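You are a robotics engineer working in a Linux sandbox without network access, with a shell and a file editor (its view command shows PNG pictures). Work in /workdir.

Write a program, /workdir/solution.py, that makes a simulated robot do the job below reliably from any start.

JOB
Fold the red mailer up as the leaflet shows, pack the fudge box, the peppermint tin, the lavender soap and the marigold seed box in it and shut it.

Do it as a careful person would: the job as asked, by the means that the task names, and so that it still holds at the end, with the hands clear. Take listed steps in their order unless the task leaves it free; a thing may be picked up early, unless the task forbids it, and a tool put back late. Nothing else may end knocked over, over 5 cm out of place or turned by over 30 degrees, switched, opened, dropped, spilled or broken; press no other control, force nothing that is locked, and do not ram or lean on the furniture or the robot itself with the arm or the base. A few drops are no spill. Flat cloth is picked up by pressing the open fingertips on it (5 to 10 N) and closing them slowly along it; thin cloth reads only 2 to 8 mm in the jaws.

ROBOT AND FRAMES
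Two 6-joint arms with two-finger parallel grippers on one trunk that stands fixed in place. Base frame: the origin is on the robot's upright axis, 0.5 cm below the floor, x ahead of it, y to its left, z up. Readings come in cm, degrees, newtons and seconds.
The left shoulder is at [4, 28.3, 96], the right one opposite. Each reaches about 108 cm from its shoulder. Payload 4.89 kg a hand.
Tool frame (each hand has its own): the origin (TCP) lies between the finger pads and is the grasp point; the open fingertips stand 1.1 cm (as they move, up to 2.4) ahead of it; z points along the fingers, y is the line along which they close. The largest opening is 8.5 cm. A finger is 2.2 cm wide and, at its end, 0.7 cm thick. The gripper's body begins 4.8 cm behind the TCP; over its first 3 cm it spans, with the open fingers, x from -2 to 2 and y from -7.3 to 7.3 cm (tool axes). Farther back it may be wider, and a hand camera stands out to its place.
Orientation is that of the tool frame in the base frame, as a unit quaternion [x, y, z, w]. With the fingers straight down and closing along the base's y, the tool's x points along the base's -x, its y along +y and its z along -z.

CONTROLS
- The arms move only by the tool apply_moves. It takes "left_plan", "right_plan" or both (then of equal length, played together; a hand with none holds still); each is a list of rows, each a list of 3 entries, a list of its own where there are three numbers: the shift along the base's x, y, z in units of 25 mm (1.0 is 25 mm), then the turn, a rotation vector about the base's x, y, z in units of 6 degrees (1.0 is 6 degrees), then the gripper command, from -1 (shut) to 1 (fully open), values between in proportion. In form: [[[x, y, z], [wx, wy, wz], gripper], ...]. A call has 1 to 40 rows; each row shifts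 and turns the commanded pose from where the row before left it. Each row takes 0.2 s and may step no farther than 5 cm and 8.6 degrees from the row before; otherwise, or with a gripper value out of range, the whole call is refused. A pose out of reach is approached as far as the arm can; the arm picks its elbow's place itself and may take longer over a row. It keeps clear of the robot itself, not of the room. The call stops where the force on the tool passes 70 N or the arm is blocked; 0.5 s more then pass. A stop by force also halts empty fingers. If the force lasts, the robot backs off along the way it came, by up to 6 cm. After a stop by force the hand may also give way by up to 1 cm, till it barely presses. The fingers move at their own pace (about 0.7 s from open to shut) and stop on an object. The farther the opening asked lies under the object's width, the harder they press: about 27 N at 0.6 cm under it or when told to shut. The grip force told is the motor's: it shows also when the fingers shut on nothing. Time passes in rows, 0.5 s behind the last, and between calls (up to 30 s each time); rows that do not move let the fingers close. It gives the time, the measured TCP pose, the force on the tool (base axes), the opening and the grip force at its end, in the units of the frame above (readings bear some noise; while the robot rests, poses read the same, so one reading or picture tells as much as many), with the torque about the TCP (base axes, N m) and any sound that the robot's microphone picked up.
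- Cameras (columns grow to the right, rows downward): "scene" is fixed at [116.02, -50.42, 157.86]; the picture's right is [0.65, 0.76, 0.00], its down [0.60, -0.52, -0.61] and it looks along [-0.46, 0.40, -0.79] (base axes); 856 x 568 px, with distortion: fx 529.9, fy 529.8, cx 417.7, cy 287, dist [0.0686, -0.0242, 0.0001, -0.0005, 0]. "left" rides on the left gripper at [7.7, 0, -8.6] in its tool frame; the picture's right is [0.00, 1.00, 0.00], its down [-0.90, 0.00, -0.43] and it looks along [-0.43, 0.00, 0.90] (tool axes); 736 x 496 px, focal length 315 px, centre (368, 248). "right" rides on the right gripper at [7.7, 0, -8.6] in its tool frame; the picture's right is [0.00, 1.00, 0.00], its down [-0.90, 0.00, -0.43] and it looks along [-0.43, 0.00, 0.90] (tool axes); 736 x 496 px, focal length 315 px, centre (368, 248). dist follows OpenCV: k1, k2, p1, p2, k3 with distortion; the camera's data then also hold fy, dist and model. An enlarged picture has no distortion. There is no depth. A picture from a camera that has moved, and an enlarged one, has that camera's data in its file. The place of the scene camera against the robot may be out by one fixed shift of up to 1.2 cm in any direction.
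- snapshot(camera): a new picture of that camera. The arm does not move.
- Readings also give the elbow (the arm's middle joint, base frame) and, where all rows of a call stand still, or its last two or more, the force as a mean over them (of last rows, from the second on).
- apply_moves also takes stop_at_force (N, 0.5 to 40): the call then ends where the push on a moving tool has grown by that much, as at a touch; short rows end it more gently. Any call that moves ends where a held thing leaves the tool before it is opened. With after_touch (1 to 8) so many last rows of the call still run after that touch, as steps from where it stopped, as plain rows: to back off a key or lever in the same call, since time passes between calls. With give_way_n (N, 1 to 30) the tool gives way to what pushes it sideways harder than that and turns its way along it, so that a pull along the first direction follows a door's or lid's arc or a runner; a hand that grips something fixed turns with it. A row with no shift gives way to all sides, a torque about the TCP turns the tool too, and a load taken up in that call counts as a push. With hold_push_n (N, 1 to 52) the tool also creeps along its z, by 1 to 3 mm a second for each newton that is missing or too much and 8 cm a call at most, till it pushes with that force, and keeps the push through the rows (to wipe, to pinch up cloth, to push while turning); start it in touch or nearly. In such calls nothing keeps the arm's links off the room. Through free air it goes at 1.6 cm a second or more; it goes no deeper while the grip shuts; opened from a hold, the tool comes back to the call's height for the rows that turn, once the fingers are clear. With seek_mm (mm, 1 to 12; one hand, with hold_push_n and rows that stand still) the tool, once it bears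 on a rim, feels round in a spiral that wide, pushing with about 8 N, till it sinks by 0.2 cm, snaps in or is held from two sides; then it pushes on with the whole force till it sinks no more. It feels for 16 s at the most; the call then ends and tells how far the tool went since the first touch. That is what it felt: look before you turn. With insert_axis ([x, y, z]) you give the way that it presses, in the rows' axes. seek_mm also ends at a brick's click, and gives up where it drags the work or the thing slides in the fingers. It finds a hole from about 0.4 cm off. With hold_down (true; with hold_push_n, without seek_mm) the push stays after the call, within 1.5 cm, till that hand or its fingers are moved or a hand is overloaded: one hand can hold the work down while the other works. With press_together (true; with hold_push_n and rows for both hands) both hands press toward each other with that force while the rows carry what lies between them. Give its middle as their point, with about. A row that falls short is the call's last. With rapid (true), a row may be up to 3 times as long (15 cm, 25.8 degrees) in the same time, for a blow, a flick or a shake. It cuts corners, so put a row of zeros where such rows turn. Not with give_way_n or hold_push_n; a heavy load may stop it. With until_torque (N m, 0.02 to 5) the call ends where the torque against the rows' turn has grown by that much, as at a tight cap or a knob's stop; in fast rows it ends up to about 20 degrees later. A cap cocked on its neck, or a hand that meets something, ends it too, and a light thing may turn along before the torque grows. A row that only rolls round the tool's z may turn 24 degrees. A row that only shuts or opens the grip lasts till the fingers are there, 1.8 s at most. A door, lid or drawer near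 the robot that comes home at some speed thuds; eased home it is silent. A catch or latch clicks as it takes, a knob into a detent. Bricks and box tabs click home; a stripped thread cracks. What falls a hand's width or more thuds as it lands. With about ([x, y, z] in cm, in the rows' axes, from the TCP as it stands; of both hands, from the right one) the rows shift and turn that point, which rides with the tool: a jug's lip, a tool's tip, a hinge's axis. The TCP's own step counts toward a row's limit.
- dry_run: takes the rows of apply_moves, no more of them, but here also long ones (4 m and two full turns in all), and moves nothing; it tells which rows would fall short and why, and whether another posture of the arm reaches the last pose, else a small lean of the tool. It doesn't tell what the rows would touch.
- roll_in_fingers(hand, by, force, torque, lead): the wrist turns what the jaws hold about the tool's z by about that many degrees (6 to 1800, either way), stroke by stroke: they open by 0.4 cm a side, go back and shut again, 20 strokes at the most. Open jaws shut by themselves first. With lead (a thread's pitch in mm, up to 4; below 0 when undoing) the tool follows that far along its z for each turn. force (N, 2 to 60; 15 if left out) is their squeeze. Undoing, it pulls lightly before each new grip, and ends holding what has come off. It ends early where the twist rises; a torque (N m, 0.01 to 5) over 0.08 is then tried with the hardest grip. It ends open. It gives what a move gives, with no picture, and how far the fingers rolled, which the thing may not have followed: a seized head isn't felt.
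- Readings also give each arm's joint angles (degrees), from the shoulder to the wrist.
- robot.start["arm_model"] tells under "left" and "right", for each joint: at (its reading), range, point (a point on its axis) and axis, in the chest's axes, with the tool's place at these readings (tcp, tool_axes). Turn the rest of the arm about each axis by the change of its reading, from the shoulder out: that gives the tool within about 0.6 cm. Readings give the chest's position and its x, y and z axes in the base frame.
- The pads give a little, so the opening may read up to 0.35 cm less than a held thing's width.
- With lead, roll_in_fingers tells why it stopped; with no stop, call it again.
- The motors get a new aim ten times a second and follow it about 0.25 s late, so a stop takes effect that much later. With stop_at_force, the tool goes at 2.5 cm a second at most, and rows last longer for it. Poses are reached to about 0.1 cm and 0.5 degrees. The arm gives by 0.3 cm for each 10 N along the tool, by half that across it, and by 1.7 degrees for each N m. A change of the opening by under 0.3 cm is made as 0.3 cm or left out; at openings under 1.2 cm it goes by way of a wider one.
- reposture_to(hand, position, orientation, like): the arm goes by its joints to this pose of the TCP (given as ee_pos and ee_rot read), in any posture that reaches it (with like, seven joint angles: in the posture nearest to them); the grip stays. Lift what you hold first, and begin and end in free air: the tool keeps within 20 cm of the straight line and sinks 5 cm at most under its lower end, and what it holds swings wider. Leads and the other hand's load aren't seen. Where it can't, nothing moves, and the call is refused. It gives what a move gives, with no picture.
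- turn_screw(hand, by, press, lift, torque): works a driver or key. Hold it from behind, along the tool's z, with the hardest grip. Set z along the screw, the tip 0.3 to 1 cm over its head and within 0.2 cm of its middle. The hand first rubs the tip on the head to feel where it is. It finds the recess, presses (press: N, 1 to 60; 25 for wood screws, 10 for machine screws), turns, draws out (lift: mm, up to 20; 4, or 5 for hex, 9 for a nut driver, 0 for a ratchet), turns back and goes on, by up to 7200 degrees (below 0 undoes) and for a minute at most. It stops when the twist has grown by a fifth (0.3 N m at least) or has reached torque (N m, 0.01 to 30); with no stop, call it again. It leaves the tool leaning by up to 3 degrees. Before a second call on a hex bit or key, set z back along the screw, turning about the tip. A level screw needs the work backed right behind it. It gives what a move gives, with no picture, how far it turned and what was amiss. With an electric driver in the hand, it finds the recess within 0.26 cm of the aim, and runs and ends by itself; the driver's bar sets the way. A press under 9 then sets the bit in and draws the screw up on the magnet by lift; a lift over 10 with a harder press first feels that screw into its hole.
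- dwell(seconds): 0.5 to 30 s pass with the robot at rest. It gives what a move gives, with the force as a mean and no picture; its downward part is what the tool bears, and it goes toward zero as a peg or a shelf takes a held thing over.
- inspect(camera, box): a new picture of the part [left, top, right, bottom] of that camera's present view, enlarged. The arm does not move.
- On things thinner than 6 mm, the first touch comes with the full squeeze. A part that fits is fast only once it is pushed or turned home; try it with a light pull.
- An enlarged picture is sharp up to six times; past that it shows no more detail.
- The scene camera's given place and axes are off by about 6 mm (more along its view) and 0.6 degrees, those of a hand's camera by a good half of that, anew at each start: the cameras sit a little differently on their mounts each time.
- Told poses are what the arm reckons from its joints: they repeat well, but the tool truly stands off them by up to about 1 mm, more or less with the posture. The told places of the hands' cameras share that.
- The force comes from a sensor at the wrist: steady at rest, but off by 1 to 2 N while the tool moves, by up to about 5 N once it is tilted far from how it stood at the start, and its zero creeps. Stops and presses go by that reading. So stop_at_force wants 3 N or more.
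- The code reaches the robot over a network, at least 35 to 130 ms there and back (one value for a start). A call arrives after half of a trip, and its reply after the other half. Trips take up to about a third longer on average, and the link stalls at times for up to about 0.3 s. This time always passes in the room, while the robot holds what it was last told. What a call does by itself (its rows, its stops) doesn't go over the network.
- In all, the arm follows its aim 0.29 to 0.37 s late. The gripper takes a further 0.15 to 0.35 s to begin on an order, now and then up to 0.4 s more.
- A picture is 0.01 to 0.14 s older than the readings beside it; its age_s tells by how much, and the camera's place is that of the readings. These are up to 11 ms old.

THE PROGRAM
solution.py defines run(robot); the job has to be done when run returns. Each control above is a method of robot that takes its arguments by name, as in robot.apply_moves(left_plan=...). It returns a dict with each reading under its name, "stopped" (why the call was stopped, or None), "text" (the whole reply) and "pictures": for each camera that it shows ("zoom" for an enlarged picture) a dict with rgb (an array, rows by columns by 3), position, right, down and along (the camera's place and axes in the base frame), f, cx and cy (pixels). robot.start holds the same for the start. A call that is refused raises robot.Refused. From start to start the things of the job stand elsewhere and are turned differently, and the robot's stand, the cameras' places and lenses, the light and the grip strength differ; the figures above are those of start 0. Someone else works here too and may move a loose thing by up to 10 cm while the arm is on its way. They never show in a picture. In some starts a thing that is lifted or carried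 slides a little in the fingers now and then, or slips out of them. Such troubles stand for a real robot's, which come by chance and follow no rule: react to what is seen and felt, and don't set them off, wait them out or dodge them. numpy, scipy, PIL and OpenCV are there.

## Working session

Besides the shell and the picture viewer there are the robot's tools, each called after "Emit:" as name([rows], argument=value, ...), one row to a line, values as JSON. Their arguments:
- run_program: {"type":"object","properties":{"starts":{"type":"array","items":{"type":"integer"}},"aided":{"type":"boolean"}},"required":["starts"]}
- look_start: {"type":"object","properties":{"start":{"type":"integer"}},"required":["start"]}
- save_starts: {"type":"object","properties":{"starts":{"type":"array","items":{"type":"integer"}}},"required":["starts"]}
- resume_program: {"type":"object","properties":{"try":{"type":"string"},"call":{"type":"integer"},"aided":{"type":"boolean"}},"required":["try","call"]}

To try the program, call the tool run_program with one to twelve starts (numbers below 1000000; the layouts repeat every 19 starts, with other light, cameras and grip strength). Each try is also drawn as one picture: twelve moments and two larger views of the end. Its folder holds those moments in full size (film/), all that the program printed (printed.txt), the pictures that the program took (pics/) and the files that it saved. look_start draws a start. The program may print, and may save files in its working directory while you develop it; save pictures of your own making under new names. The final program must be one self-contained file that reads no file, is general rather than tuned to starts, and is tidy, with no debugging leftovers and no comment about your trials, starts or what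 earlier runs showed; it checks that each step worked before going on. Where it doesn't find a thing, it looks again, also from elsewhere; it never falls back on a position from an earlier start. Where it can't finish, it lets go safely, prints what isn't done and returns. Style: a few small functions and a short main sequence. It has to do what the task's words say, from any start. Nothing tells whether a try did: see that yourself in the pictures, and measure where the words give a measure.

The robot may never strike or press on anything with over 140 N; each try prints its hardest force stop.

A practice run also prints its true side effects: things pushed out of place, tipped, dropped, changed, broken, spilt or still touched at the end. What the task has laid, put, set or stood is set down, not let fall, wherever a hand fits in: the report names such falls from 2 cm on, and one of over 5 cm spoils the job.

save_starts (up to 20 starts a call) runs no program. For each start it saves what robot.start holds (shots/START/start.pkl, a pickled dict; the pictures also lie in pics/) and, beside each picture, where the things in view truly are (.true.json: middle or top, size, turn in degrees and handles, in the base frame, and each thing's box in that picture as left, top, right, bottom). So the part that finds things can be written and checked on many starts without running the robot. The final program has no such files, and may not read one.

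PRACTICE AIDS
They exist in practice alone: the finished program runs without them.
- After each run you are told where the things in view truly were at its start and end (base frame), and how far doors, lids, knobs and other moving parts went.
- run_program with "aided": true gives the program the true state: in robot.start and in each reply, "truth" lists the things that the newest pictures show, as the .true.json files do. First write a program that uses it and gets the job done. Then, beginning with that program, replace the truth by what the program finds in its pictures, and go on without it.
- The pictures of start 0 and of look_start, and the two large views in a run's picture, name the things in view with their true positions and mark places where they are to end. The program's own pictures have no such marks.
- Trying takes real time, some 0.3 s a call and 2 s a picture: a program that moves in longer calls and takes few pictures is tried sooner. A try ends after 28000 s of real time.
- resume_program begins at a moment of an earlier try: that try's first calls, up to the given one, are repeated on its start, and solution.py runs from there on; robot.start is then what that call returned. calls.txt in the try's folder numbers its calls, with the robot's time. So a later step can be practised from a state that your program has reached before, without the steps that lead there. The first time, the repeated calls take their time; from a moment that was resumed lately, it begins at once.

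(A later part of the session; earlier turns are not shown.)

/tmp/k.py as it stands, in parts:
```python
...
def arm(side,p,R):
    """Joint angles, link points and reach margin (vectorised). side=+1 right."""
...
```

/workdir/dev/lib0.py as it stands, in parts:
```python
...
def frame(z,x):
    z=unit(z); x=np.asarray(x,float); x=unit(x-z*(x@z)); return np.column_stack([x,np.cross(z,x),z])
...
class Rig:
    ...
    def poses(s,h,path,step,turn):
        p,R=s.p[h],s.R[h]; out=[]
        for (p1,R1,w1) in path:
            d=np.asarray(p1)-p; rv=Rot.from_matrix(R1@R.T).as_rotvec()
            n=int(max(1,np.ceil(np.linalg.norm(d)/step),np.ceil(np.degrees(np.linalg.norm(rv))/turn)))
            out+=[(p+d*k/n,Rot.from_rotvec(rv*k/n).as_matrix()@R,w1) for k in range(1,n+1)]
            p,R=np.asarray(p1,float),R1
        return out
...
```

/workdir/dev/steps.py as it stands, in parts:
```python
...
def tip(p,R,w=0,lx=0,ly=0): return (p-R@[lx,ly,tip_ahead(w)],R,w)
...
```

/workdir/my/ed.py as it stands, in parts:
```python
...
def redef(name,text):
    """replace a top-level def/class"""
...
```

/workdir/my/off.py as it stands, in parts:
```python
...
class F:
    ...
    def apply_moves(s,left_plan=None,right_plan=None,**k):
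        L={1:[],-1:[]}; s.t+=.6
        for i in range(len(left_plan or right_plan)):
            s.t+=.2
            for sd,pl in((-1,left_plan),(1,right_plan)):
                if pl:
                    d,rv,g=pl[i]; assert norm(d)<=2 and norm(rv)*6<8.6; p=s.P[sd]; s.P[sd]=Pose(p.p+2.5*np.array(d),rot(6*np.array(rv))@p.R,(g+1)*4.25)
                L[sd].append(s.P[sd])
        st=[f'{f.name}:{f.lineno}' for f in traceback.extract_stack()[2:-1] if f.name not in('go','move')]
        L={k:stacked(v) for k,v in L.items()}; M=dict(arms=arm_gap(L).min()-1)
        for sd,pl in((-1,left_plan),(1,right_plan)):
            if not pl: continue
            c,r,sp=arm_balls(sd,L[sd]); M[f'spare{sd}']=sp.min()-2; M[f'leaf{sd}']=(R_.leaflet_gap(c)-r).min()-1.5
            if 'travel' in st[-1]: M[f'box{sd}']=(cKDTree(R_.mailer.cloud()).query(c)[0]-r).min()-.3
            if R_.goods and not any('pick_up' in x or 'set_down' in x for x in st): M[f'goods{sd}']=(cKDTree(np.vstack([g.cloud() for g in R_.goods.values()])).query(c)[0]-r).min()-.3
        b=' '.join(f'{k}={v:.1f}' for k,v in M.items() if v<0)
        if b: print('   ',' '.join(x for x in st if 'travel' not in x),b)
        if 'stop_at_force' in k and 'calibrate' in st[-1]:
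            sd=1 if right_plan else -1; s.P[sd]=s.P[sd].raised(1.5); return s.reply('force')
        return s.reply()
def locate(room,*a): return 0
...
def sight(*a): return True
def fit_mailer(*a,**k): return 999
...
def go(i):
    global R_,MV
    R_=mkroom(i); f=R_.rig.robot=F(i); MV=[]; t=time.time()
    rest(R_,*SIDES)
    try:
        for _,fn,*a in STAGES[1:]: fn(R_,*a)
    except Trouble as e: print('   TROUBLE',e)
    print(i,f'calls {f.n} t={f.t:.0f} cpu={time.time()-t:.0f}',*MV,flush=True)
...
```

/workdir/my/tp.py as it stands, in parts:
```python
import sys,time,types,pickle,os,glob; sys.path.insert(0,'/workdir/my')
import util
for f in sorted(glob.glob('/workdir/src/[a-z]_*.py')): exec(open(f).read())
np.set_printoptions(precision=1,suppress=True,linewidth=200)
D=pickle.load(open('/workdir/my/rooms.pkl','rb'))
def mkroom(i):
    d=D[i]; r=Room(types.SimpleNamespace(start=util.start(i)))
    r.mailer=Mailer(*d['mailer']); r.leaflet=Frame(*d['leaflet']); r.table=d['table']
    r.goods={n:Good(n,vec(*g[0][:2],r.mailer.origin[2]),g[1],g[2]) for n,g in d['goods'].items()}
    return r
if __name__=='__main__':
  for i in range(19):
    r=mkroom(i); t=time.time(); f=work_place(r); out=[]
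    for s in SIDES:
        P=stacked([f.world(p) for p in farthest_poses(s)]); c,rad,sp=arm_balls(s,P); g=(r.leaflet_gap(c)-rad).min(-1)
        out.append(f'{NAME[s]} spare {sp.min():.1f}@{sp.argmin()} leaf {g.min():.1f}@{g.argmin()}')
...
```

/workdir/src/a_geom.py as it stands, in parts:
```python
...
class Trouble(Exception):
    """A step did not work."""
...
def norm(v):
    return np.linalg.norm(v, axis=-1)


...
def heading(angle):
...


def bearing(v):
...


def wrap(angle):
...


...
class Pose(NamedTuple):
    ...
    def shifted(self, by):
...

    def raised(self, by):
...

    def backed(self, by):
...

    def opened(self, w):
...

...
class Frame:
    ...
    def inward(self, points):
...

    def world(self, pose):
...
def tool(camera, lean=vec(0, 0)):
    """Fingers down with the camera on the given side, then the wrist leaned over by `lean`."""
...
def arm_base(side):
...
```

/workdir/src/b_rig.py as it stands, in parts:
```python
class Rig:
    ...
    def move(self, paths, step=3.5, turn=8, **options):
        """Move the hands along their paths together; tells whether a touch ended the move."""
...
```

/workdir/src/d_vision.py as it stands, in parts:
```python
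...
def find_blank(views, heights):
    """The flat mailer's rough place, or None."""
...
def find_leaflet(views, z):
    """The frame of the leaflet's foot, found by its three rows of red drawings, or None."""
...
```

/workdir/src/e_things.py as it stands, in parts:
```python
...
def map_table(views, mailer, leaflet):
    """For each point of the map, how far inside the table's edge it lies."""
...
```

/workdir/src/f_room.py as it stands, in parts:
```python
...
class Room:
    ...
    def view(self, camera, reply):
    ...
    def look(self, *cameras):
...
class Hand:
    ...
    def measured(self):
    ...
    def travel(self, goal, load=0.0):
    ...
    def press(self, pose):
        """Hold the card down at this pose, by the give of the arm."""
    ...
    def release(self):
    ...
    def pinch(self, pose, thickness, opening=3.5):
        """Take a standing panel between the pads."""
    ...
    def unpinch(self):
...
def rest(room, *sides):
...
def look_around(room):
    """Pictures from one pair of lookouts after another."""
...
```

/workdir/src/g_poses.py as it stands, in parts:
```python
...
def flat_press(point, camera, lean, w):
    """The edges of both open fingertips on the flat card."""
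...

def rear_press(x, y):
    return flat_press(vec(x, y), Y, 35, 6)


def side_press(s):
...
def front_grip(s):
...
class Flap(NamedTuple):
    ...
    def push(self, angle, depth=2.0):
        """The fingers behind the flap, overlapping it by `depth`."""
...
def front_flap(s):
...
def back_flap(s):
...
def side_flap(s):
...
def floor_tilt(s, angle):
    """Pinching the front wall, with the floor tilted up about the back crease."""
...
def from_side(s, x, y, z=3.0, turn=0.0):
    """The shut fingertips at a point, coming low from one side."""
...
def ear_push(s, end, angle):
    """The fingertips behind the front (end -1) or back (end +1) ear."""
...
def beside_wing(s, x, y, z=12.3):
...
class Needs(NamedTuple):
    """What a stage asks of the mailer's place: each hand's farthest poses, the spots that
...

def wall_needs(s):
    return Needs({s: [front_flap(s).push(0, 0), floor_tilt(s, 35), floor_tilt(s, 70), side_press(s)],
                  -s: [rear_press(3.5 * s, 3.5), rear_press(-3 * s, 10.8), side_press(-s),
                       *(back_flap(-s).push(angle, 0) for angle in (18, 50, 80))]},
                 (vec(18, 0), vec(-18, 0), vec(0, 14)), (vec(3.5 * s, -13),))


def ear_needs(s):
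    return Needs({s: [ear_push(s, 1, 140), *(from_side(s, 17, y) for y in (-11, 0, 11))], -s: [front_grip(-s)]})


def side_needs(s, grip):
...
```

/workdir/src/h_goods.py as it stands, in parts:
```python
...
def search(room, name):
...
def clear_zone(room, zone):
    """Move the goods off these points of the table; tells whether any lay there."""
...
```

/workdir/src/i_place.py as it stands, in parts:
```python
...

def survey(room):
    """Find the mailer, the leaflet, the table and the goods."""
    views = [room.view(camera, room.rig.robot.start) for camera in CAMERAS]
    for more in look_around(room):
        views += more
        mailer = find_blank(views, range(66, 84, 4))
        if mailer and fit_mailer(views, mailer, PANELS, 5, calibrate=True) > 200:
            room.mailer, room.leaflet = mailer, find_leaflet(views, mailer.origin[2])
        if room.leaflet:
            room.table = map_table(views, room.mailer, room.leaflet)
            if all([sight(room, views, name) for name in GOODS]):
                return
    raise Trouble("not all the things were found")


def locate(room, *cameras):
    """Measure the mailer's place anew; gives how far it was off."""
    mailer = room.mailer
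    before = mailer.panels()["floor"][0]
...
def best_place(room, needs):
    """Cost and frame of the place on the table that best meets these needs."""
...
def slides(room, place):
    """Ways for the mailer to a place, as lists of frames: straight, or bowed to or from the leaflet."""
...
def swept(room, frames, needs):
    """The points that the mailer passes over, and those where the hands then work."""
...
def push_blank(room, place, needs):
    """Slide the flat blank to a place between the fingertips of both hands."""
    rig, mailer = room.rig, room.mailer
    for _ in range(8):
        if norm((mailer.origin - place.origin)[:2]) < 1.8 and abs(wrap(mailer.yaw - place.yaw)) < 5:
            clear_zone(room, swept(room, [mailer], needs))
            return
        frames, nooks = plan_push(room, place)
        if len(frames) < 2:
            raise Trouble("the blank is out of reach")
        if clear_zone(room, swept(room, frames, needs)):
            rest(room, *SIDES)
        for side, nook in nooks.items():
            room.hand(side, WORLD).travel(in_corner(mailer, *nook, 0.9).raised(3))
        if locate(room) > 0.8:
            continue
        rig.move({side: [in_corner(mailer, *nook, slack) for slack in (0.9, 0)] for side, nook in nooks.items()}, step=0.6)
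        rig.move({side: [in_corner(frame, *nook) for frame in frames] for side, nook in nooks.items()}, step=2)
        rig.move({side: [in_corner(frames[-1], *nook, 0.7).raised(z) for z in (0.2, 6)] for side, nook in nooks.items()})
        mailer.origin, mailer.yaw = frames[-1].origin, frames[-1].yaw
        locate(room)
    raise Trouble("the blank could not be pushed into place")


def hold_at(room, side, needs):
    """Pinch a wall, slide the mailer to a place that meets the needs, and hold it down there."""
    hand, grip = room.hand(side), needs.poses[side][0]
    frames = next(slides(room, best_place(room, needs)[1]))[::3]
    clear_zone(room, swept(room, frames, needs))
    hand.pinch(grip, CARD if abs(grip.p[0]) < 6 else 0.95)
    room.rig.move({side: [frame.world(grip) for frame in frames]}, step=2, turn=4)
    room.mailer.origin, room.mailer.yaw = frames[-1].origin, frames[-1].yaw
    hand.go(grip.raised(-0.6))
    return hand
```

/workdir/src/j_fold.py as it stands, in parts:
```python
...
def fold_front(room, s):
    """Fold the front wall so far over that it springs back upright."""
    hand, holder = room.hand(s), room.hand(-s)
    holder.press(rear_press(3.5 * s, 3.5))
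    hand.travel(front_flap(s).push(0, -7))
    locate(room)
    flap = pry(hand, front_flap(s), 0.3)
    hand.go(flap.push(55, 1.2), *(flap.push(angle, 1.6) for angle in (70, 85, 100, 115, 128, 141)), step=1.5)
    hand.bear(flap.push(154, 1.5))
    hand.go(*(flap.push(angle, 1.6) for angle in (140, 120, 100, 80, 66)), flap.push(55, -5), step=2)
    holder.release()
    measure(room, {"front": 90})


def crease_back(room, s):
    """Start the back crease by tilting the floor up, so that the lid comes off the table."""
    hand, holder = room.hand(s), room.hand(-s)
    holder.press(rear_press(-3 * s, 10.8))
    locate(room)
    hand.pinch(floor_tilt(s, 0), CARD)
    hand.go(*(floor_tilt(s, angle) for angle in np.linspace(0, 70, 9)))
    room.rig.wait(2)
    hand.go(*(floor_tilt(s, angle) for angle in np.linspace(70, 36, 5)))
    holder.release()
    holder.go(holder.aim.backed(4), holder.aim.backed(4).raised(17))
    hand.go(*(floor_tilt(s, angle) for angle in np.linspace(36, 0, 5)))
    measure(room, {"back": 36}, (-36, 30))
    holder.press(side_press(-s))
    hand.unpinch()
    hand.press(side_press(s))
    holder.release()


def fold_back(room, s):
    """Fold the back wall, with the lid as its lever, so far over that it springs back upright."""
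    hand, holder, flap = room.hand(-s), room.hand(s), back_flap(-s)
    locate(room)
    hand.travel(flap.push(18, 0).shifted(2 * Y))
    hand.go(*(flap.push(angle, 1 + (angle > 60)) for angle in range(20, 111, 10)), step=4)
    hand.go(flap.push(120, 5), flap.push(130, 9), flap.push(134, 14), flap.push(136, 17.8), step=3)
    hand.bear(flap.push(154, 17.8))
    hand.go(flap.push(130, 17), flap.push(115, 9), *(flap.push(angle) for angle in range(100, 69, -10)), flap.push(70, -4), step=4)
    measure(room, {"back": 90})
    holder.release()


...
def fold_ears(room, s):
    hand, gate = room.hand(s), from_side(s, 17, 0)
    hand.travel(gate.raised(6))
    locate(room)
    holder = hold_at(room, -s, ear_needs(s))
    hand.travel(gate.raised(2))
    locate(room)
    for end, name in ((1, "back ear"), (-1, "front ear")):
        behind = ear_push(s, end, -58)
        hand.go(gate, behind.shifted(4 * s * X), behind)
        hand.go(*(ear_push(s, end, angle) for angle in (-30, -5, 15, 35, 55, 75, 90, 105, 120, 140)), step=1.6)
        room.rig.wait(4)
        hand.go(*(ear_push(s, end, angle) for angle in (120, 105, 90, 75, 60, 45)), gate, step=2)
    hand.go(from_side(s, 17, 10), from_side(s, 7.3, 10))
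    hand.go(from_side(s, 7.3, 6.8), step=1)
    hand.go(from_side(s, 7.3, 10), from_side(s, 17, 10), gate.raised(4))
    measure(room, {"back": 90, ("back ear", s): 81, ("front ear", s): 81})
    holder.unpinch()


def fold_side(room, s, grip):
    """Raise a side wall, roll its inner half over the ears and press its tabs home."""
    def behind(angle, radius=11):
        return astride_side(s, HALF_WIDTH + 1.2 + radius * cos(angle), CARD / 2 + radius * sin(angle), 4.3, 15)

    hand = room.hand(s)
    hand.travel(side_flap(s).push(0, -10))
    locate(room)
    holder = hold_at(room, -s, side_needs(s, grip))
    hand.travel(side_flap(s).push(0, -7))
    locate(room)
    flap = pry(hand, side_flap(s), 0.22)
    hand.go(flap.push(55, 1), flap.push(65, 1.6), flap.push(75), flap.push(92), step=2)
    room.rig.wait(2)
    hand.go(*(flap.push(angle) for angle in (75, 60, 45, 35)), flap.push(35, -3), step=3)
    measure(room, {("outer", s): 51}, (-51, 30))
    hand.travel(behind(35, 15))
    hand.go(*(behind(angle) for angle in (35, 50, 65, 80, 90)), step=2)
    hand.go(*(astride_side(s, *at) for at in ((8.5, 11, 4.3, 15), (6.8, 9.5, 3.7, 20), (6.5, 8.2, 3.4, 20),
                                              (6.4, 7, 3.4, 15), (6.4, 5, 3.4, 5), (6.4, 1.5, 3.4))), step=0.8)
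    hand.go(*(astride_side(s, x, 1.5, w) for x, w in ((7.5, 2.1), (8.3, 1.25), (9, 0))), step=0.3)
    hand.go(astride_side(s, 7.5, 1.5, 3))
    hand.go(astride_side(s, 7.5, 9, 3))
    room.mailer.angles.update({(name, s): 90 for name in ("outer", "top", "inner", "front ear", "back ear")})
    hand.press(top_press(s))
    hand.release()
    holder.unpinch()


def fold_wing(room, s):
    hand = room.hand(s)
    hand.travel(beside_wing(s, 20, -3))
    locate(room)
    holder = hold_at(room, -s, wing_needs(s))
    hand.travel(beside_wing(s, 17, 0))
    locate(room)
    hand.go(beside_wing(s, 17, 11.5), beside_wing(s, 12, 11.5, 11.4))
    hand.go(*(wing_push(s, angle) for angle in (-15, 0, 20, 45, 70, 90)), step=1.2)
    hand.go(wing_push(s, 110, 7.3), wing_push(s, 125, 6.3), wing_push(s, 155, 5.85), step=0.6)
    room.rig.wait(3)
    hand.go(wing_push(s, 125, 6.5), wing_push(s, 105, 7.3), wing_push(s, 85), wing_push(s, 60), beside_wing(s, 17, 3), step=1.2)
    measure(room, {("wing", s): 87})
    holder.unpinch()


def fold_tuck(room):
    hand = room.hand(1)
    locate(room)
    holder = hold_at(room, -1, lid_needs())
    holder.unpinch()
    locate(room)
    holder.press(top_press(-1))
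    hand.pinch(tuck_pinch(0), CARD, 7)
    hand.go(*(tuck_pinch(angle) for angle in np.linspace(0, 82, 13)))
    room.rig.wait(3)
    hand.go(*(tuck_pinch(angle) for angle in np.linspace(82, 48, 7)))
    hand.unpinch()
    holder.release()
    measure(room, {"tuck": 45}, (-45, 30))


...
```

```bash
cd /workdir && python3 - <<'E'
import sys; sys.path.insert(0,'my'); from ed import *
redef('rear_press','''
def floor_press(s):
    return flat_press(vec(-3.5 * s, 3.5), Y, 25, 6)


def back_press(s):
    return flat_press(vec(5 * s, 10.8), s * X, 25, 5)''')
redef('wall_needs','''
def wall_needs(s):
    return Needs({s: [front_flap(s).push(0, 0), floor_tilt(s, 35), floor_tilt(s, 70),
                      *(back_flap(s).push(angle, 0) for angle in (18, 50, 80))],
                  -s: [floor_press(-s), back_press(-s), side_press(-s)]},
                 (vec(-18 * s, 0), vec(0, 14)), (vec(3.5 * s, -13),))''')
redef('ear_needs','''
def ear_needs(s):
    return Needs({s: [ear_push(s, 1, 140), from_side(s, 7.3, 10), *(from_side(s, 17, y) for y in (-11, 0, 11))],
                  -s: [front_grip(-s)]})''')
redef('calibrate','''
def feel_table(room):
    """Touch the blank to learn the table's height."""
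    side = min(SIDES, key=lambda side: norm(arm_base(side) - room.mailer.origin))
    hand, touch = room.hand(side), tip(CARD * Z, overview(room, side).R)
    hand.travel(touch.raised(8))
    locate(room)
    hand.go(touch.raised(1.5))
    if not hand.go(touch.raised(-1.5), step=0.2, stop_at_force=4):
        raise Trouble("the table was not felt")
    room.mailer.origin[2] += hand.measured.p[2] - touch.p[2]
    hand.go(touch.raised(5))


def overview(room, side, turn=0):
    """A pose from which a hand's camera looks down on the mailer from the side of its own arm."""
    camera = heading(bearing(room.mailer.inward(arm_base(side))) + turn)
    return tip(10 * camera + vec(0, 2, 17), tool(camera))


def calibrate(room):
    """Measure the blank and the cameras' errors from several sides."""
    views = []
    for side in SIDES:
        rest(room, -side)
        for turn in (-50, 50):
            room.hand(side).travel(overview(room, side, turn))
            views += room.look(NAME[side])
    rest(room, *SIDES)
    locate(room)
    fit_mailer(views + room.look("scene"), room.mailer, PANELS, calibrate=True)''')
redef('survey','''
def survey(room):
    """Find the mailer, the leaflet, the table and the goods."""
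    views = [room.view(camera, room.rig.robot.start) for camera in CAMERAS]
    for more in look_around(room):
        views += more
        mailer = find_blank(views, range(66, 84, 4))
        if mailer and fit_mailer(views, mailer, PANELS, 5, calibrate=True) > 200:
            room.mailer, room.leaflet = mailer, find_leaflet(views, mailer.origin[2])
        if room.leaflet:
            break
    else:
        raise Trouble("the mailer or its leaflet was not found")
    room.table = map_table(views, room.mailer, room.leaflet)
    feel_table(room)
    for name in GOODS:
        if not sight(room, views, name):
            search(room, name)''')
rep("holder.press(rear_press(3.5 * s, 3.5))","holder.press(floor_press(-s))")
rep("holder.press(rear_press(-3 * s, 10.8))","holder.press(back_press(-s))")
rep('''    hand.unpinch()
    hand.press(side_press(s))
    holder.release()
''','''    hand.unpinch()
''')
rep("room.hand(-s), room.hand(s), back_flap(-s)","room.hand(s), room.hand(-s), back_flap(s)")
rep("holder.go(holder.aim.backed(4), holder.aim.backed(4).raised(17))","holder.go(holder.aim.shifted(vec(-12 * s, 0, 12)))")
rep('''    hand.travel(gate.raised(6))
    locate(room)
''','')
rep('''    hand.travel(side_flap(s).push(0, -10))
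    locate(room)
''','')
rep('''    hand.travel(beside_wing(s, 20, -3))
    locate(room)
''','')
rep('''    hand = room.hand(1)
    locate(room)
    holder = hold_at''','''    hand = room.hand(1)
    holder = hold_at''')
redef('hold_at','''
def hold_at(room, side, needs):
    """Pinch a wall, slide the mailer to a place that meets the needs, and hold it down there."""
    hand, grip = room.hand(side), needs.poses[side][0]
    for _ in range(3):
        place = best_place(room, needs)[1]
        clear_zone(room, swept(room, next(slides(room, place)), needs))
        rest(room, -side)
        hand.travel(grip.backed(7).opened(3.5))
        if locate(room) < 1.5:
            break
    hand.pinch(grip, CARD if abs(grip.p[0]) < 6 else 0.95)
    room.rig.move({side: [frame.world(grip) for frame in next(slides(room, place))[::3]]}, step=2, turn=4)
    room.mailer.origin, room.mailer.yaw = place.origin, place.yaw
    hand.go(grip.raised(-0.6))
    return hand''')
rep("< 1.8 and abs(wrap(mailer.yaw - place.yaw)) < 5","< 1.3 and abs(wrap(mailer.yaw - place.yaw)) < 4")
E
export OMP_NUM_THREADS=1; time (python3 my/off.py 0 1 2 3 4 5 6 7 8 > /tmp/a & python3 my/off.py 9 10 11 12 13 14 15 16 17 18 >/tmp/b; wait; cat /tmp/a /tmp/b)
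```

```text
    fold_walls:83 fold_front:47 fold_front:39 arms=-2.5
    fold_walls:83 fold_front:47 fold_front:41 pry:17 arms=-6.4
    fold_walls:83 fold_front:47 fold_front:41 pry:18 arms=-4.5
    fold_walls:83 fold_front:47 fold_front:41 pry:20 arms=-4.3
    fold_walls:83 fold_front:47 fold_front:41 pry:23 arms=-4.3
    fold_walls:83 fold_front:47 fold_front:41 pry:25 arms=-4.4
    fold_walls:83 fold_front:47 fold_front:41 pry:29 arms=-1.6
    fold_walls:83 fold_front:47 fold_front:41 pry:30 arms=-0.3
    fold_walls:83 fold_front:47 fold_front:42 arms=-4.5
    fold_walls:83 fold_front:47 fold_front:43 bear:133 arms=-3.8
    fold_walls:83 fold_front:47 fold_front:43 bear:135 arms=-3.8
    fold_walls:83 fold_front:47 fold_front:43 bear:135 arms=-3.8
    fold_walls:83 fold_front:47 fold_front:44 arms=-4.6
    fold_walls:83 fold_front:47 fold_front:45 release:116 arms=-4.4
    fold_walls:84 crease_back:52 press:111 arms=-1.3
    fold_walls:84 crease_back:52 press:111 arms=-2.3
    fold_walls:84 crease_back:52 press:112 arms=-3.8
    fold_walls:84 crease_back:54 pinch:120 arms=-1.6
    fold_walls:84 crease_back:59 spare1=-2.6
    fold_side:115 pry:25 leaf-1=-0.2
    fold_side:115 pry:29 leaf-1=-0.1
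    pack:133 pick_up:65 spare1=-0.2
    pack:133 pick_up:66 spare1=-0.1
    pack:133 pick_up:68 spare1=-0.0
    pack:139 spare1=-0.3
0 calls 299 t=650 cpu=43 [s=-1 [ 67. -15.] -42] p[48 10]>[40 15] p[40 15]>[30  7] l[108 -23]>[ 90 -23]
    fold_walls:83 fold_front:47 fold_front:39 arms=-4.1
    fold_walls:83 fold_front:47 fold_front:41 pry:17 arms=-7.1
    fold_walls:83 fold_front:47 fold_front:41 pry:18 arms=-5.4
    fold_walls:83 fold_front:47 fold_front:41 pry:20 arms=-5.1
    fold_walls:83 fold_front:47 fold_front:41 pry:23 arms=-4.5
    fold_walls:83 fold_front:47 fold_front:41 pry:25 arms=-4.5
    fold_walls:83 fold_front:47 fold_front:41 pry:29 arms=-1.6
    fold_walls:83 fold_front:47 fold_front:41 pry:30 arms=-2.4
    fold_walls:83 fold_front:47 fold_front:42 arms=-5.3
    fold_walls:83 fold_front:47 fold_front:43 bear:133 arms=-3.9
    fold_walls:83 fold_front:47 fold_front:43 bear:135 arms=-3.9
    fold_walls:83 fold_front:47 fold_front:43 bear:135 arms=-3.9
    fold_walls:83 fold_front:47 fold_front:44 arms=-7.0
    fold_walls:83 fold_front:47 fold_front:45 release:116 arms=-6.8
    fold_walls:84 crease_back:52 press:111 arms=-3.7
    fold_walls:84 crease_back:52 press:111 arms=-1.5
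    fold_walls:84 crease_back:52 press:112 arms=-2.4
    fold_walls:84 crease_back:59 spare1=-4.4
    fold_walls:84 crease_back:62 press:111 spare1=-1.6 box1=-0.3
    pack:139 spare-1=-1.5
    pack:132 move_aside:45 move_aside:107 pick_up:65 spare1=-1.3
    pack:132 move_aside:45 move_aside:107 pick_up:66 spare1=-1.4
    pack:132 move_aside:45 move_aside:107 pick_up:67 spare1=-1.4
    pack:132 move_aside:45 move_aside:107 pick_up:68 spare1=-1.4
    pack:132 move_aside:45 move_aside:110 set_down:78 spare1=-0.1
    shut:168 spare1=-0.8
1 calls 278 t=610 cpu=40 [s=-1 [66. -6.] -40] m[104  -4]>[ 94 -15]
    fold_walls:83 fold_front:47 fold_front:39 arms=-1.5
    fold_walls:83 fold_front:47 fold_front:41 pry:17 arms=-5.7
    fold_walls:83 fold_front:47 fold_front:41 pry:18 arms=-4.0
    fold_walls:83 fold_front:47 fold_front:41 pry:20 arms=-3.7
    fold_walls:83 fold_front:47 fold_front:41 pry:23 arms=-3.9
    fold_walls:83 fold_front:47 fold_front:41 pry:25 arms=-4.1
    fold_walls:83 fold_front:47 fold_front:41 pry:29 arms=-0.7
    fold_walls:83 fold_front:47 fold_front:42 arms=-3.9
    fold_walls:83 fold_front:47 fold_front:43 bear:133 arms=-3.5
    fold_walls:83 fold_front:47 fold_front:43 bear:135 arms=-3.5
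    fold_walls:83 fold_front:47 fold_front:43 bear:135 arms=-3.5
    fold_walls:83 fold_front:47 fold_front:44 arms=-4.3
    fold_walls:83 fold_front:47 fold_front:45 release:116 arms=-4.1
    fold_walls:84 crease_back:52 press:111 arms=-0.9
    fold_walls:84 crease_back:52 press:111 arms=-0.6
    fold_walls:84 crease_back:52 press:112 arms=-2.1
    fold_walls:84 crease_back:54 pinch:120 arms=-0.0
    fold_walls:84 crease_back:59 spare1=-0.7
    pack:133 pick_up:65 spare1=-0.2
    pack:133 pick_up:66 spare1=-0.2
    pack:133 pick_up:67 spare1=-0.0
    pack:133 pick_up:68 spare1=-0.1
    shut:168 spare1=-1.3
    shut:170 spare1=-0.4
2 calls 278 t=608 cpu=38 [s=-1 [ 65. -14.] -43] p[68 15]>[60 23]
    fold_walls:83 fold_front:47 fold_front:39 arms=-4.1
    fold_walls:83 fold_front:47 fold_front:41 pry:17 arms=-7.2
    fold_walls:83 fold_front:47 fold_front:41 pry:18 arms=-5.3
    fold_walls:83 fold_front:47 fold_front:41 pry:20 arms=-5.0
    fold_walls:83 fold_front:47 fold_front:41 pry:23 arms=-4.6
    fold_walls:83 fold_front:47 fold_front:41 pry:25 arms=-4.7
    fold_walls:83 fold_front:47 fold_front:41 pry:29 arms=-2.0
    fold_walls:83 fold_front:47 fold_front:41 pry:30 arms=-1.5
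    fold_walls:83 fold_front:47 fold_front:42 arms=-5.3
    fold_walls:83 fold_front:47 fold_front:43 bear:133 arms=-4.2
    fold_walls:83 fold_front:47 fold_front:43 bear:135 arms=-4.2
    fold_walls:83 fold_front:47 fold_front:43 bear:135 arms=-4.2
    fold_walls:83 fold_front:47 fold_front:44 arms=-6.1
    fold_walls:83 fold_front:47 fold_front:45 release:116 arms=-5.9
    fold_walls:84 crease_back:52 press:111 arms=-2.7
    fold_walls:84 crease_back:52 press:111 arms=-2.8
    fold_walls:84 crease_back:52 press:112 arms=-4.0
    fold_walls:84 crease_back:54 pinch:120 arms=-1.3
    fold_walls:84 crease_back:59 spare1=-4.6
    fold_walls:84 crease_back:62 press:111 spare1=-1.8 box1=-0.3
    pack:133 pick_up:57 arms=-0.1
    shut:168 spare1=-1.7
    shut:170 spare1=-0.9
3 calls 298 t=639 cpu=40 p[49 15]>[44 23] l[ 89 -15]>[ 98 -17] [s=-1 [66. -6.] -37] m[102   3]>[94  5]
    fold_walls:83 fold_front:47 fold_front:39 arms=-4.3
    fold_walls:83 fold_front:47 fold_front:41 pry:17 arms=-7.3
    fold_walls:83 fold_front:47 fold_front:41 pry:18 arms=-5.5
    fold_walls:83 fold_front:47 fold_front:41 pry:20 arms=-5.2
    fold_walls:83 fold_front:47 fold_front:41 pry:23 arms=-4.8
    fold_walls:83 fold_front:47 fold_front:41 pry:25 arms=-5.0
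    fold_walls:83 fold_front:47 fold_front:41 pry:29 arms=-2.4
    fold_walls:83 fold_front:47 fold_front:41 pry:30 arms=-1.4
    fold_walls:83 fold_front:47 fold_front:42 arms=-5.4
    fold_walls:83 fold_front:47 fold_front:43 bear:133 arms=-4.4
    fold_walls:83 fold_front:47 fold_front:43 bear:135 arms=-4.4
    fold_walls:83 fold_front:47 fold_front:43 bear:135 arms=-4.4
    fold_walls:83 fold_front:47 fold_front:44 arms=-5.9
    fold_walls:83 fold_front:47 fold_front:45 release:116 arms=-5.7
    fold_walls:84 crease_back:52 press:111 arms=-2.6
    fold_walls:84 crease_back:52 press:111 arms=-3.6
    fold_walls:84 crease_back:52 press:112 arms=-4.8
    fold_walls:84 crease_back:54 pinch:120 arms=-2.1
    fold_walls:84 crease_back:59 spare1=-5.0
    fold_walls:84 crease_back:62 press:111 spare1=-2.2 box1=-0.3
    pack:132 move_aside:45 move_aside:107 pick_up:57 box-1=-0.2
    pack:133 pick_up:65 spare1=-0.1
    pack:133 pick_up:66 spare1=-0.0
    pack:139 spare1=-0.2
    shut:168 spare1=-0.2
4 calls 288 t=624 cpu=40 p[50 12]>[44 21] [s=-1 [66. -8.] -37] l[95  4]>[86  7]
    fold_walls:83 fold_front:47 fold_front:39 arms=-4.6
    fold_walls:83 fold_front:47 fold_front:41 pry:17 arms=-7.5
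    fold_walls:83 fold_front:47 fold_front:41 pry:18 arms=-5.7
    fold_walls:83 fold_front:47 fold_front:41 pry:20 arms=-5.4
    fold_walls:83 fold_front:47 fold_front:41 pry:23 arms=-5.0
    fold_walls:83 fold_front:47 fold_front:41 pry:25 arms=-5.2
    fold_walls:83 fold_front:47 fold_front:41 pry:29 arms=-2.6
    fold_walls:83 fold_front:47 fold_front:41 pry:30 arms=-1.7
    fold_walls:83 fold_front:47 fold_front:42 arms=-5.7
    fold_walls:83 fold_front:47 fold_front:43 bear:133 arms=-4.6
    fold_walls:83 fold_front:47 fold_front:43 bear:135 arms=-4.6
    fold_walls:83 fold_front:47 fold_front:43 bear:135 arms=-4.6
    fold_walls:83 fold_front:47 fold_front:44 arms=-6.2
    fold_walls:83 fold_front:47 fold_front:45 release:116 arms=-6.0
    fold_walls:84 crease_back:52 press:111 arms=-3.0
    fold_walls:84 crease_back:52 press:111 arms=-3.8
    fold_walls:84 crease_back:52 press:112 arms=-4.9
    fold_walls:84 crease_back:54 pinch:120 arms=-2.1
    fold_walls:84 crease_back:59 spare1=-5.2
    fold_walls:84 crease_back:62 press:111 spare1=-2.4 box1=-0.3
5 calls 308 t=647 cpu=43 p[44  0]>[ 36 -13] [s=-1 [66. -7.] -36] f[43 14]>[36 -1] l[103 -14]>[ 92 -13] m[101  -6]>[94 -7]
    fold_walls:83 fold_front:47 fold_front:39 arms=-6.8
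    fold_walls:83 fold_front:47 fold_front:41 pry:17 arms=-7.4
    fold_walls:83 fold_front:47 fold_front:41 pry:18 arms=-9.2
    fold_walls:83 fold_front:47 fold_front:41 pry:20 arms=-9.6
    fold_walls:83 fold_front:47 fold_front:41 pry:23 arms=-9.6
    fold_walls:83 fold_front:47 fold_front:41 pry:25 arms=-8.8
    fold_walls:83 fold_front:47 fold_front:41 pry:29 arms=-8.6
    fold_walls:83 fold_front:47 fold_front:41 pry:30 arms=-8.2
    fold_walls:83 fold_front:47 fold_front:42 arms=-8.1
    fold_walls:83 fold_front:47 fold_front:43 bear:133 arms=-8.4
    fold_walls:83 fold_front:47 fold_front:43 bear:135 arms=-8.4
    fold_walls:83 fold_front:47 fold_front:43 bear:135 arms=-8.4
    fold_walls:83 fold_front:47 fold_front:44 arms=-9.0
    fold_walls:83 fold_front:47 fold_front:45 release:116 arms=-9.3
    fold_walls:84 crease_back:52 press:111 arms=-8.3
    fold_side:115 pry:25 spare1=-0.8
    fold_side:122 arms=-0.7
    fold_side:124 arms=-0.5
6 calls 296 t=632 cpu=39 f[46  2]>[30 25] p[ 40 -15]>[42 27] [s=-1 [46. -9.] -18] l[97 -2]>[92  1]
    fold_walls:83 fold_front:47 fold_front:39 arms=-4.3
    fold_walls:83 fold_front:47 fold_front:41 pry:17 arms=-7.2
    fold_walls:83 fold_front:47 fold_front:41 pry:18 arms=-5.5
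    fold_walls:83 fold_front:47 fold_front:41 pry:20 arms=-5.3
    fold_walls:83 fold_front:47 fold_front:41 pry:23 arms=-4.7
    fold_walls:83 fold_front:47 fold_front:41 pry:25 arms=-4.7
    fold_walls:83 fold_front:47 fold_front:41 pry:29 arms=-1.7
    fold_walls:83 fold_front:47 fold_front:41 pry:30 arms=-2.7
    fold_walls:83 fold_front:47 fold_front:42 arms=-5.4
    fold_walls:83 fold_front:47 fold_front:43 bear:133 arms=-4.1
    fold_walls:83 fold_front:47 fold_front:43 bear:135 arms=-4.1
    fold_walls:83 fold_front:47 fold_front:43 bear:135 arms=-4.1
    fold_walls:83 fold_front:47 fold_front:44 arms=-7.3
    fold_walls:83 fold_front:47 fold_front:45 release:116 arms=-7.1
    fold_walls:84 crease_back:52 press:111 arms=-4.2
    fold_walls:84 crease_back:52 press:111 arms=-1.4
    fold_walls:84 crease_back:52 press:112 arms=-2.2
    fold_walls:84 crease_back:59 spare1=-4.5
    fold_walls:84 crease_back:62 press:111 spare1=-1.6 box1=-0.2
    pack:139 spare-1=-1.1
    shut:168 spare1=-0.4
7 calls 287 t=617 cpu=36 [s=-1 [67. -7.] -42] p[39 -4]>[36 17] l[104 -14]>[ 88 -17]
    fold_walls:83 fold_front:47 fold_front:39 arms=-5.1
    fold_walls:83 fold_front:47 fold_front:41 pry:17 arms=-7.9
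    fold_walls:83 fold_front:47 fold_front:41 pry:18 arms=-6.1
    fold_walls:83 fold_front:47 fold_front:41 pry:20 arms=-5.8
    fold_walls:83 fold_front:47 fold_front:41 pry:23 arms=-5.1
    fold_walls:83 fold_front:47 fold_front:41 pry:25 arms=-5.1
    fold_walls:83 fold_front:47 fold_front:41 pry:29 arms=-2.8
    fold_walls:83 fold_front:47 fold_front:41 pry:30 arms=-2.4
    fold_walls:83 fold_front:47 fold_front:42 arms=-6.1
    fold_walls:83 fold_front:47 fold_front:43 bear:133 arms=-4.5
    fold_walls:83 fold_front:47 fold_front:43 bear:135 arms=-4.5
    fold_walls:83 fold_front:47 fold_front:43 bear:135 arms=-4.5
    fold_walls:83 fold_front:47 fold_front:44 arms=-6.9
    fold_walls:83 fold_front:47 fold_front:45 release:116 arms=-6.7
    fold_walls:84 crease_back:52 press:111 arms=-3.7
    fold_walls:84 crease_back:52 press:111 arms=-3.9
    fold_walls:84 crease_back:52 press:112 arms=-4.8
    fold_walls:84 crease_back:54 pinch:120 arms=-1.8
    fold_walls:84 crease_back:59 spare1=-6.1
    fold_walls:84 crease_back:62 press:111 spare1=-3.2 box1=-0.3
    shut:168 spare1=-0.4
8 calls 288 t=637 cpu=38 m[ 91 -21]>[38 15] [s=-1 [69. -9.] -39] l[ 98 -12]>[ 90 -19]
    fold_walls:83 fold_front:47 fold_front:39 arms=-6.0
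    fold_walls:83 fold_front:47 fold_front:41 pry:17 arms=-7.9
    fold_walls:83 fold_front:47 fold_front:41 pry:18 arms=-6.1
    fold_walls:83 fold_front:47 fold_front:41 pry:20 arms=-5.8
    fold_walls:83 fold_front:47 fold_front:41 pry:23 arms=-5.1
    fold_walls:83 fold_front:47 fold_front:41 pry:25 arms=-5.2
    fold_walls:83 fold_front:47 fold_front:41 pry:29 arms=-4.1
    fold_walls:83 fold_front:47 fold_front:41 pry:30 arms=-1.8
    fold_walls:83 fold_front:47 fold_front:42 arms=-6.2
    fold_walls:83 fold_front:47 fold_front:43 bear:133 arms=-4.6
    fold_walls:83 fold_front:47 fold_front:43 bear:135 arms=-4.6
    fold_walls:83 fold_front:47 fold_front:43 bear:135 arms=-4.6
    fold_walls:83 fold_front:47 fold_front:44 arms=-6.1
    fold_walls:83 fold_front:47 fold_front:45 release:116 arms=-5.4
    fold_walls:84 crease_back:52 press:111 arms=-3.3
    fold_walls:84 crease_back:52 press:111 arms=-6.6 spare1=-0.3
    fold_walls:84 crease_back:52 press:112 arms=-7.3
    fold_walls:84 crease_back:54 pinch:120 arms=-4.1
    fold_walls:84 crease_back:59 spare1=-8.2
    fold_walls:84 crease_back:62 press:111 spare1=-5.4 box1=-0.3
    fold_walls:85 fold_back:70 spare-1=-0.6 box-1=-0.6
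    fold_walls:85 fold_back:74 spare-1=-1.1
    shut:168 spare1=-1.2
    shut:170 spare1=-0.3
9 calls 287 t=645 cpu=41 f[80  4]>[ 84 -77] p[76 -5]>[ 62 -75] [s=-1 [ 72. -15.] -39]
    fold_walls:83 fold_front:47 fold_front:39 arms=-5.2
    fold_walls:83 fold_front:47 fold_front:41 pry:17 arms=-7.9
    fold_walls:83 fold_front:47 fold_front:41 pry:18 arms=-6.0
    fold_walls:83 fold_front:47 fold_front:41 pry:20 arms=-5.7
    fold_walls:83 fold_front:47 fold_front:41 pry:23 arms=-5.8
    fold_walls:83 fold_front:47 fold_front:41 pry:25 arms=-5.9
    fold_walls:83 fold_front:47 fold_front:41 pry:29 arms=-2.7
    fold_walls:83 fold_front:47 fold_front:41 pry:30 arms=-2.5
    fold_walls:83 fold_front:47 fold_front:42 arms=-6.0
    fold_walls:83 fold_front:47 fold_front:43 bear:133 arms=-5.4
    fold_walls:83 fold_front:47 fold_front:43 bear:135 arms=-5.4
    fold_walls:83 fold_front:47 fold_front:43 bear:135 arms=-5.4
    fold_walls:83 fold_front:47 fold_front:44 arms=-6.9
    fold_walls:83 fold_front:47 fold_front:45 release:116 arms=-6.7
    fold_walls:84 crease_back:52 press:111 arms=-3.7
    fold_walls:84 crease_back:52 press:111 arms=-3.7
    fold_walls:84 crease_back:52 press:112 arms=-4.5
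    fold_walls:84 crease_back:54 pinch:120 arms=-1.6
    fold_walls:84 crease_back:59 spare1=-6.1
    fold_walls:84 crease_back:62 press:111 spare1=-3.3 box1=-0.1
10 calls 307 t=650 cpu=43 f[40 -1]>[32 -5] p[48 -8]>[30 19] l[90 -5]>[36 29] [s=-1 [62.  2.] -29] m[102  13]>[88 15]
    fold_walls:83 fold_front:47 fold_front:39 arms=-4.7
    fold_walls:83 fold_front:47 fold_front:41 pry:17 arms=-7.5
    fold_walls:83 fold_front:47 fold_front:41 pry:18 arms=-5.6
    fold_walls:83 fold_front:47 fold_front:41 pry:20 arms=-5.3
    fold_walls:83 fold_front:47 fold_front:41 pry:23 arms=-5.0
    fold_walls:83 fold_front:47 fold_front:41 pry:25 arms=-5.2
    fold_walls:83 fold_front:47 fold_front:41 pry:29 arms=-2.8
    fold_walls:83 fold_front:47 fold_front:41 pry:30 arms=-1.6
    fold_walls:83 fold_front:47 fold_front:42 arms=-5.7
    fold_walls:83 fold_front:47 fold_front:43 bear:133 arms=-4.6
    fold_walls:83 fold_front:47 fold_front:43 bear:135 arms=-4.6
    fold_walls:83 fold_front:47 fold_front:43 bear:135 arms=-4.6
    fold_walls:83 fold_front:47 fold_front:44 arms=-5.9
    fold_walls:83 fold_front:47 fold_front:45 release:116 arms=-5.7
    fold_walls:84 crease_back:52 press:111 arms=-2.7
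    fold_walls:84 crease_back:52 press:111 arms=-4.1
    fold_walls:84 crease_back:52 press:112 arms=-5.3
    fold_walls:84 crease_back:54 pinch:120 arms=-2.5
    fold_walls:84 crease_back:59 spare1=-5.6
    fold_walls:84 crease_back:62 press:111 spare1=-2.7 box1=-0.3
    fold_side:115 pry:25 leaf-1=-0.4
    fold_side:115 pry:29 leaf-1=-0.3
11 calls 309 t=652 cpu=42 m[93 11]>[40 17] [s=-1 [67. -7.] -36] p[ 44 -16]>[32  5] m[40 17]>[ 40 -15] l[105  -7]>[ 96 -11]
    fold_side:115 pry:17 spare1=-0.0
    fold_side:115 pry:25 spare1=-1.6
    fold_side:115 pry:29 spare1=-0.1
    fold_side:122 arms=-1.0
    fold_side:124 arms=-0.8
    fold_side:125 arms=-0.2
    pack:139 arms=-1.4
    pack:141 set_down:78 arms=-1.4
    pack:141 set_down:80 arms=-1.2
    pack:141 set_down:84 arms=-3.2
    pack:133 pick_up:57 arms=-1.5
    pack:139 arms=-0.9
    pack:141 set_down:78 arms=-0.9
    pack:141 set_down:80 arms=-0.1
    pack:141 set_down:84 arms=-2.4
    pack:133 pick_up:56 rest:150 arms=-1.5
12 calls 308 t=660 cpu=41 f[45 -5]>[36  5] p[ 32 -23]>[30 -5] [s=1 [ 58. -25.] -33] p[30 -5]>[ 28 -31] m[103  -9]>[ 92 -11]
    fold_walls:83 fold_front:47 fold_front:39 arms=-5.6
    fold_walls:83 fold_front:47 fold_front:41 pry:17 arms=-7.1
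    fold_walls:83 fold_front:47 fold_front:41 pry:18 arms=-5.7
    fold_walls:83 fold_front:47 fold_front:41 pry:20 arms=-5.5
    fold_walls:83 fold_front:47 fold_front:41 pry:23 arms=-4.9
    fold_walls:83 fold_front:47 fold_front:41 pry:25 arms=-5.8
    fold_walls:83 fold_front:47 fold_front:41 pry:29 arms=-8.1
    fold_walls:83 fold_front:47 fold_front:41 pry:30 arms=-3.8
    fold_walls:83 fold_front:47 fold_front:42 arms=-5.9
    fold_walls:83 fold_front:47 fold_front:43 bear:133 arms=-4.6
    fold_walls:83 fold_front:47 fold_front:43 bear:135 arms=-4.6
    fold_walls:83 fold_front:47 fold_front:43 bear:135 arms=-4.6
    fold_walls:83 fold_front:47 fold_front:44 arms=-8.2
    fold_walls:83 fold_front:47 fold_front:45 release:116 arms=-8.1
    fold_walls:84 crease_back:52 press:111 arms=-5.1
    fold_walls:84 crease_back:52 press:111 arms=-1.4
    fold_walls:84 crease_back:52 press:112 arms=-1.9
    fold_walls:84 crease_back:59 spare-1=-6.1
    fold_walls:84 crease_back:62 press:111 spare-1=-3.4 box-1=-0.2
13 calls 297 t=641 cpu=41 p[41 -7]>[32 19] l[ 87 -12]>[ 94 -11] [s=1 [62. -4.] -147] m[97  0]>[46 13]
    fold_walls:82 calibrate:61 arms=-4.7
    fold_walls:82 calibrate:63 rest:150 arms=-2.1
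    fold_walls:84 crease_back:54 pinch:120 spare1=-2.9
    fold_walls:84 crease_back:54 pinch:121 spare1=-2.8
    fold_walls:84 crease_back:54 pinch:122 spare1=-2.8
    fold_walls:84 crease_back:55 spare1=-2.8
    fold_walls:84 crease_back:60 spare1=-2.8
    fold_walls:84 crease_back:63 unpinch:128 spare1=-2.8
    fold_walls:84 crease_back:63 unpinch:129 spare1=-2.9
    fold_walls:85 fold_back:70 spare1=-0.1 box1=-0.3
    fold_ears:90 hold_at:166 spare1=-2.9 box1=-0.2
    fold_ears:90 hold_at:169 pinch:120 spare1=-2.9
    fold_ears:90 hold_at:169 pinch:121 spare1=-2.8
    fold_ears:90 hold_at:169 pinch:122 spare1=-2.8
    fold_ears:90 hold_at:170 spare1=-2.8
    fold_side:115 pry:17 spare1=-0.8
    fold_side:115 pry:18 spare1=-0.7
    fold_side:115 pry:20 spare1=-0.7
    fold_side:115 pry:23 spare1=-0.7
    fold_side:115 pry:25 spare1=-2.8
    fold_side:115 pry:29 spare1=-1.3
    fold_side:122 arms=-1.1
    fold_side:124 arms=-0.9
    fold_side:125 arms=-0.3
    fold_side:126 arms=-0.0
    fold_wing:135 hold_at:166 arms=-3.4
    fold_wing:135 hold_at:169 pinch:120 arms=-2.5
    fold_wing:135 hold_at:169 pinch:121 arms=-1.4
    fold_tuck:149 hold_at:165 rest:150 arms=-0.2
    fold_tuck:149 hold_at:166 arms=-1.4
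    fold_tuck:149 hold_at:169 pinch:120 arms=-0.5
    fold_tuck:150 unpinch:129 arms=-2.3
    pack:139 arms=-3.5 spare-1=-6.9
    pack:141 set_down:78 arms=-2.0 spare-1=-6.9
    pack:141 set_down:80 arms=-3.8 spare-1=-6.8
    pack:141 set_down:81 spare-1=-5.9
    pack:141 set_down:83 spare-1=-5.7
    pack:141 set_down:84 arms=-2.8 spare-1=-7.3
    pack:132 move_aside:45 move_aside:107 pick_up:56 rest:150 arms=-6.7 spare-1=-4.6
14 calls 297 t=645 cpu=42 f[ 46 -18]>[58  5] p[ 57 -20]>[ 92 -47] [s=1 [ 46. -34.] -24] p[ 92 -47]>[ 92 -47]
    fold_walls:83 fold_front:47 fold_front:39 arms=-4.3
    fold_walls:83 fold_front:47 fold_front:41 pry:17 arms=-7.1
    fold_walls:83 fold_front:47 fold_front:41 pry:18 arms=-5.4
    fold_walls:83 fold_front:47 fold_front:41 pry:20 arms=-5.2
    fold_walls:83 fold_front:47 fold_front:41 pry:23 arms=-4.6
    fold_walls:83 fold_front:47 fold_front:41 pry:25 arms=-4.6
    fold_walls:83 fold_front:47 fold_front:41 pry:29 arms=-1.7
    fold_walls:83 fold_front:47 fold_front:41 pry:30 arms=-2.5
    fold_walls:83 fold_front:47 fold_front:42 arms=-5.3
    fold_walls:83 fold_front:47 fold_front:43 bear:133 arms=-4.0
    fold_walls:83 fold_front:47 fold_front:43 bear:135 arms=-4.0
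    fold_walls:83 fold_front:47 fold_front:43 bear:135 arms=-4.0
    fold_walls:83 fold_front:47 fold_front:44 arms=-7.1
    fold_walls:83 fold_front:47 fold_front:45 release:116 arms=-6.9
    fold_walls:84 crease_back:52 press:111 arms=-3.8
    fold_walls:84 crease_back:52 press:111 arms=-1.6
    fold_walls:84 crease_back:52 press:112 arms=-2.5
    fold_walls:84 crease_back:59 spare1=-4.7
    fold_walls:84 crease_back:62 press:111 spare1=-1.9 box1=-0.3
    pack:132 move_aside:45 move_aside:107 pick_up:57 box1=-0.3
    pack:132 move_aside:45 move_aside:107 pick_up:65 spare1=-1.6
    pack:132 move_aside:45 move_aside:107 pick_up:66 spare1=-1.8
    pack:132 move_aside:45 move_aside:107 pick_up:67 spare1=-1.8
    pack:132 move_aside:45 move_aside:107 pick_up:68 spare1=-1.7
15 calls 296 t=631 cpu=38 [s=-1 [66. -4.] -39] p[41 14]>[32 23] l[103   1]>[86 -9] m[96 12]>[88 13]
    fold_walls:83 fold_front:47 fold_front:39 arms=-2.9
    fold_walls:83 fold_front:47 fold_front:41 pry:17 arms=-6.4
    fold_walls:83 fold_front:47 fold_front:41 pry:18 arms=-4.7
    fold_walls:83 fold_front:47 fold_front:41 pry:20 arms=-4.4
    fold_walls:83 fold_front:47 fold_front:41 pry:23 arms=-4.2
    fold_walls:83 fold_front:47 fold_front:41 pry:25 arms=-4.4
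    fold_walls:83 fold_front:47 fold_front:41 pry:29 arms=-1.2
    fold_walls:83 fold_front:47 fold_front:41 pry:30 arms=-0.8
    fold_walls:83 fold_front:47 fold_front:42 arms=-4.6
    fold_walls:83 fold_front:47 fold_front:43 bear:133 arms=-3.8
    fold_walls:83 fold_front:47 fold_front:43 bear:135 arms=-3.8
    fold_walls:83 fold_front:47 fold_front:43 bear:135 arms=-3.8
    fold_walls:83 fold_front:47 fold_front:44 arms=-5.4
    fold_walls:83 fold_front:47 fold_front:45 release:116 arms=-5.2
    fold_walls:84 crease_back:52 press:111 arms=-2.0
    fold_walls:84 crease_back:52 press:111 arms=-1.5
    fold_walls:84 crease_back:52 press:112 arms=-2.8
    fold_walls:84 crease_back:54 pinch:120 arms=-0.4
    fold_walls:84 crease_back:59 spare1=-2.8
    fold_walls:84 crease_back:62 press:111 spare1=-0.0
    fold_side:115 pry:25 leaf-1=-0.0
16 calls 289 t=626 cpu=37 p[44  4]>[32  9] [s=-1 [65. -8.] -39] l[105 -13]>[ 94 -17]
    pack:132 move_aside:45 move_aside:107 pick_up:57 box-1=-0.5
    pack:132 move_aside:45 move_aside:107 pick_up:65 spare1=-0.2
    pack:132 move_aside:45 move_aside:107 pick_up:66 spare1=-0.4
    pack:132 move_aside:45 move_aside:107 pick_up:67 spare1=-0.4
    pack:132 move_aside:45 move_aside:107 pick_up:68 spare1=-0.4
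17 calls 307 t=643 cpu=40 f[ 34 -12]>[30 25] p[38 15]>[40 33] [s=1 [46. -3.] -91] l[94 14]>[86  9] m[105 -10]>[ 88 -15]
    fold_walls:84 crease_back:54 pinch:120 spare1=-0.2
    fold_walls:84 crease_back:54 pinch:121 spare1=-0.2
    fold_walls:84 crease_back:54 pinch:122 spare1=-0.1
    fold_walls:84 crease_back:55 spare1=-0.1
    fold_walls:84 crease_back:60 spare1=-0.1
    fold_walls:84 crease_back:63 unpinch:128 spare1=-0.1
    fold_walls:84 crease_back:63 unpinch:129 spare1=-0.2
    fold_walls:85 fold_back:70 box1=-0.2
    fold_ears:90 hold_at:166 spare1=-0.8
    fold_ears:90 hold_at:169 pinch:120 spare1=-0.8
    fold_ears:90 hold_at:169 pinch:121 spare1=-0.7
    fold_ears:90 hold_at:169 pinch:122 spare1=-0.6
    fold_ears:90 hold_at:170 spare1=-0.6
    fold_side:115 pry:17 spare1=-0.1
    fold_side:115 pry:18 spare1=-0.0
    fold_side:115 pry:20 spare1=-0.0
    fold_side:115 pry:23 spare1=-0.0
    fold_side:115 pry:25 spare1=-1.7
    fold_side:115 pry:29 spare1=-0.2
    fold_side:122 arms=-1.0
    fold_side:124 arms=-0.8
    fold_side:125 arms=-0.2
    fold_wing:135 hold_at:166 arms=-1.5
    fold_wing:135 hold_at:169 pinch:120 arms=-0.8
    pack:139 arms=-3.9 spare-1=-2.3
    pack:141 set_down:78 arms=-3.9 spare-1=-2.3
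    pack:141 set_down:80 arms=-3.5 spare-1=-2.0
    pack:141 set_down:84 arms=-5.8 spare-1=-2.7
    pack:133 pick_up:57 arms=-3.7
    pack:139 arms=-1.2
    pack:141 set_down:78 arms=-0.8
    pack:141 set_down:80 arms=-1.7
    pack:141 set_down:84 arms=-2.3
    pack:133 pick_up:56 rest:150 arms=-2.7 box-1=-0.1
18 calls 298 t=646 cpu=40 f[ 35 -15]>[34 -7] m[ 90 -36]>[ 84 -67] [s=1 [ 57. -32.] -26] f[34 -7]>[56 -3]
real	6m45.714s
user	12m17.713s
sys	0m16.280s
```

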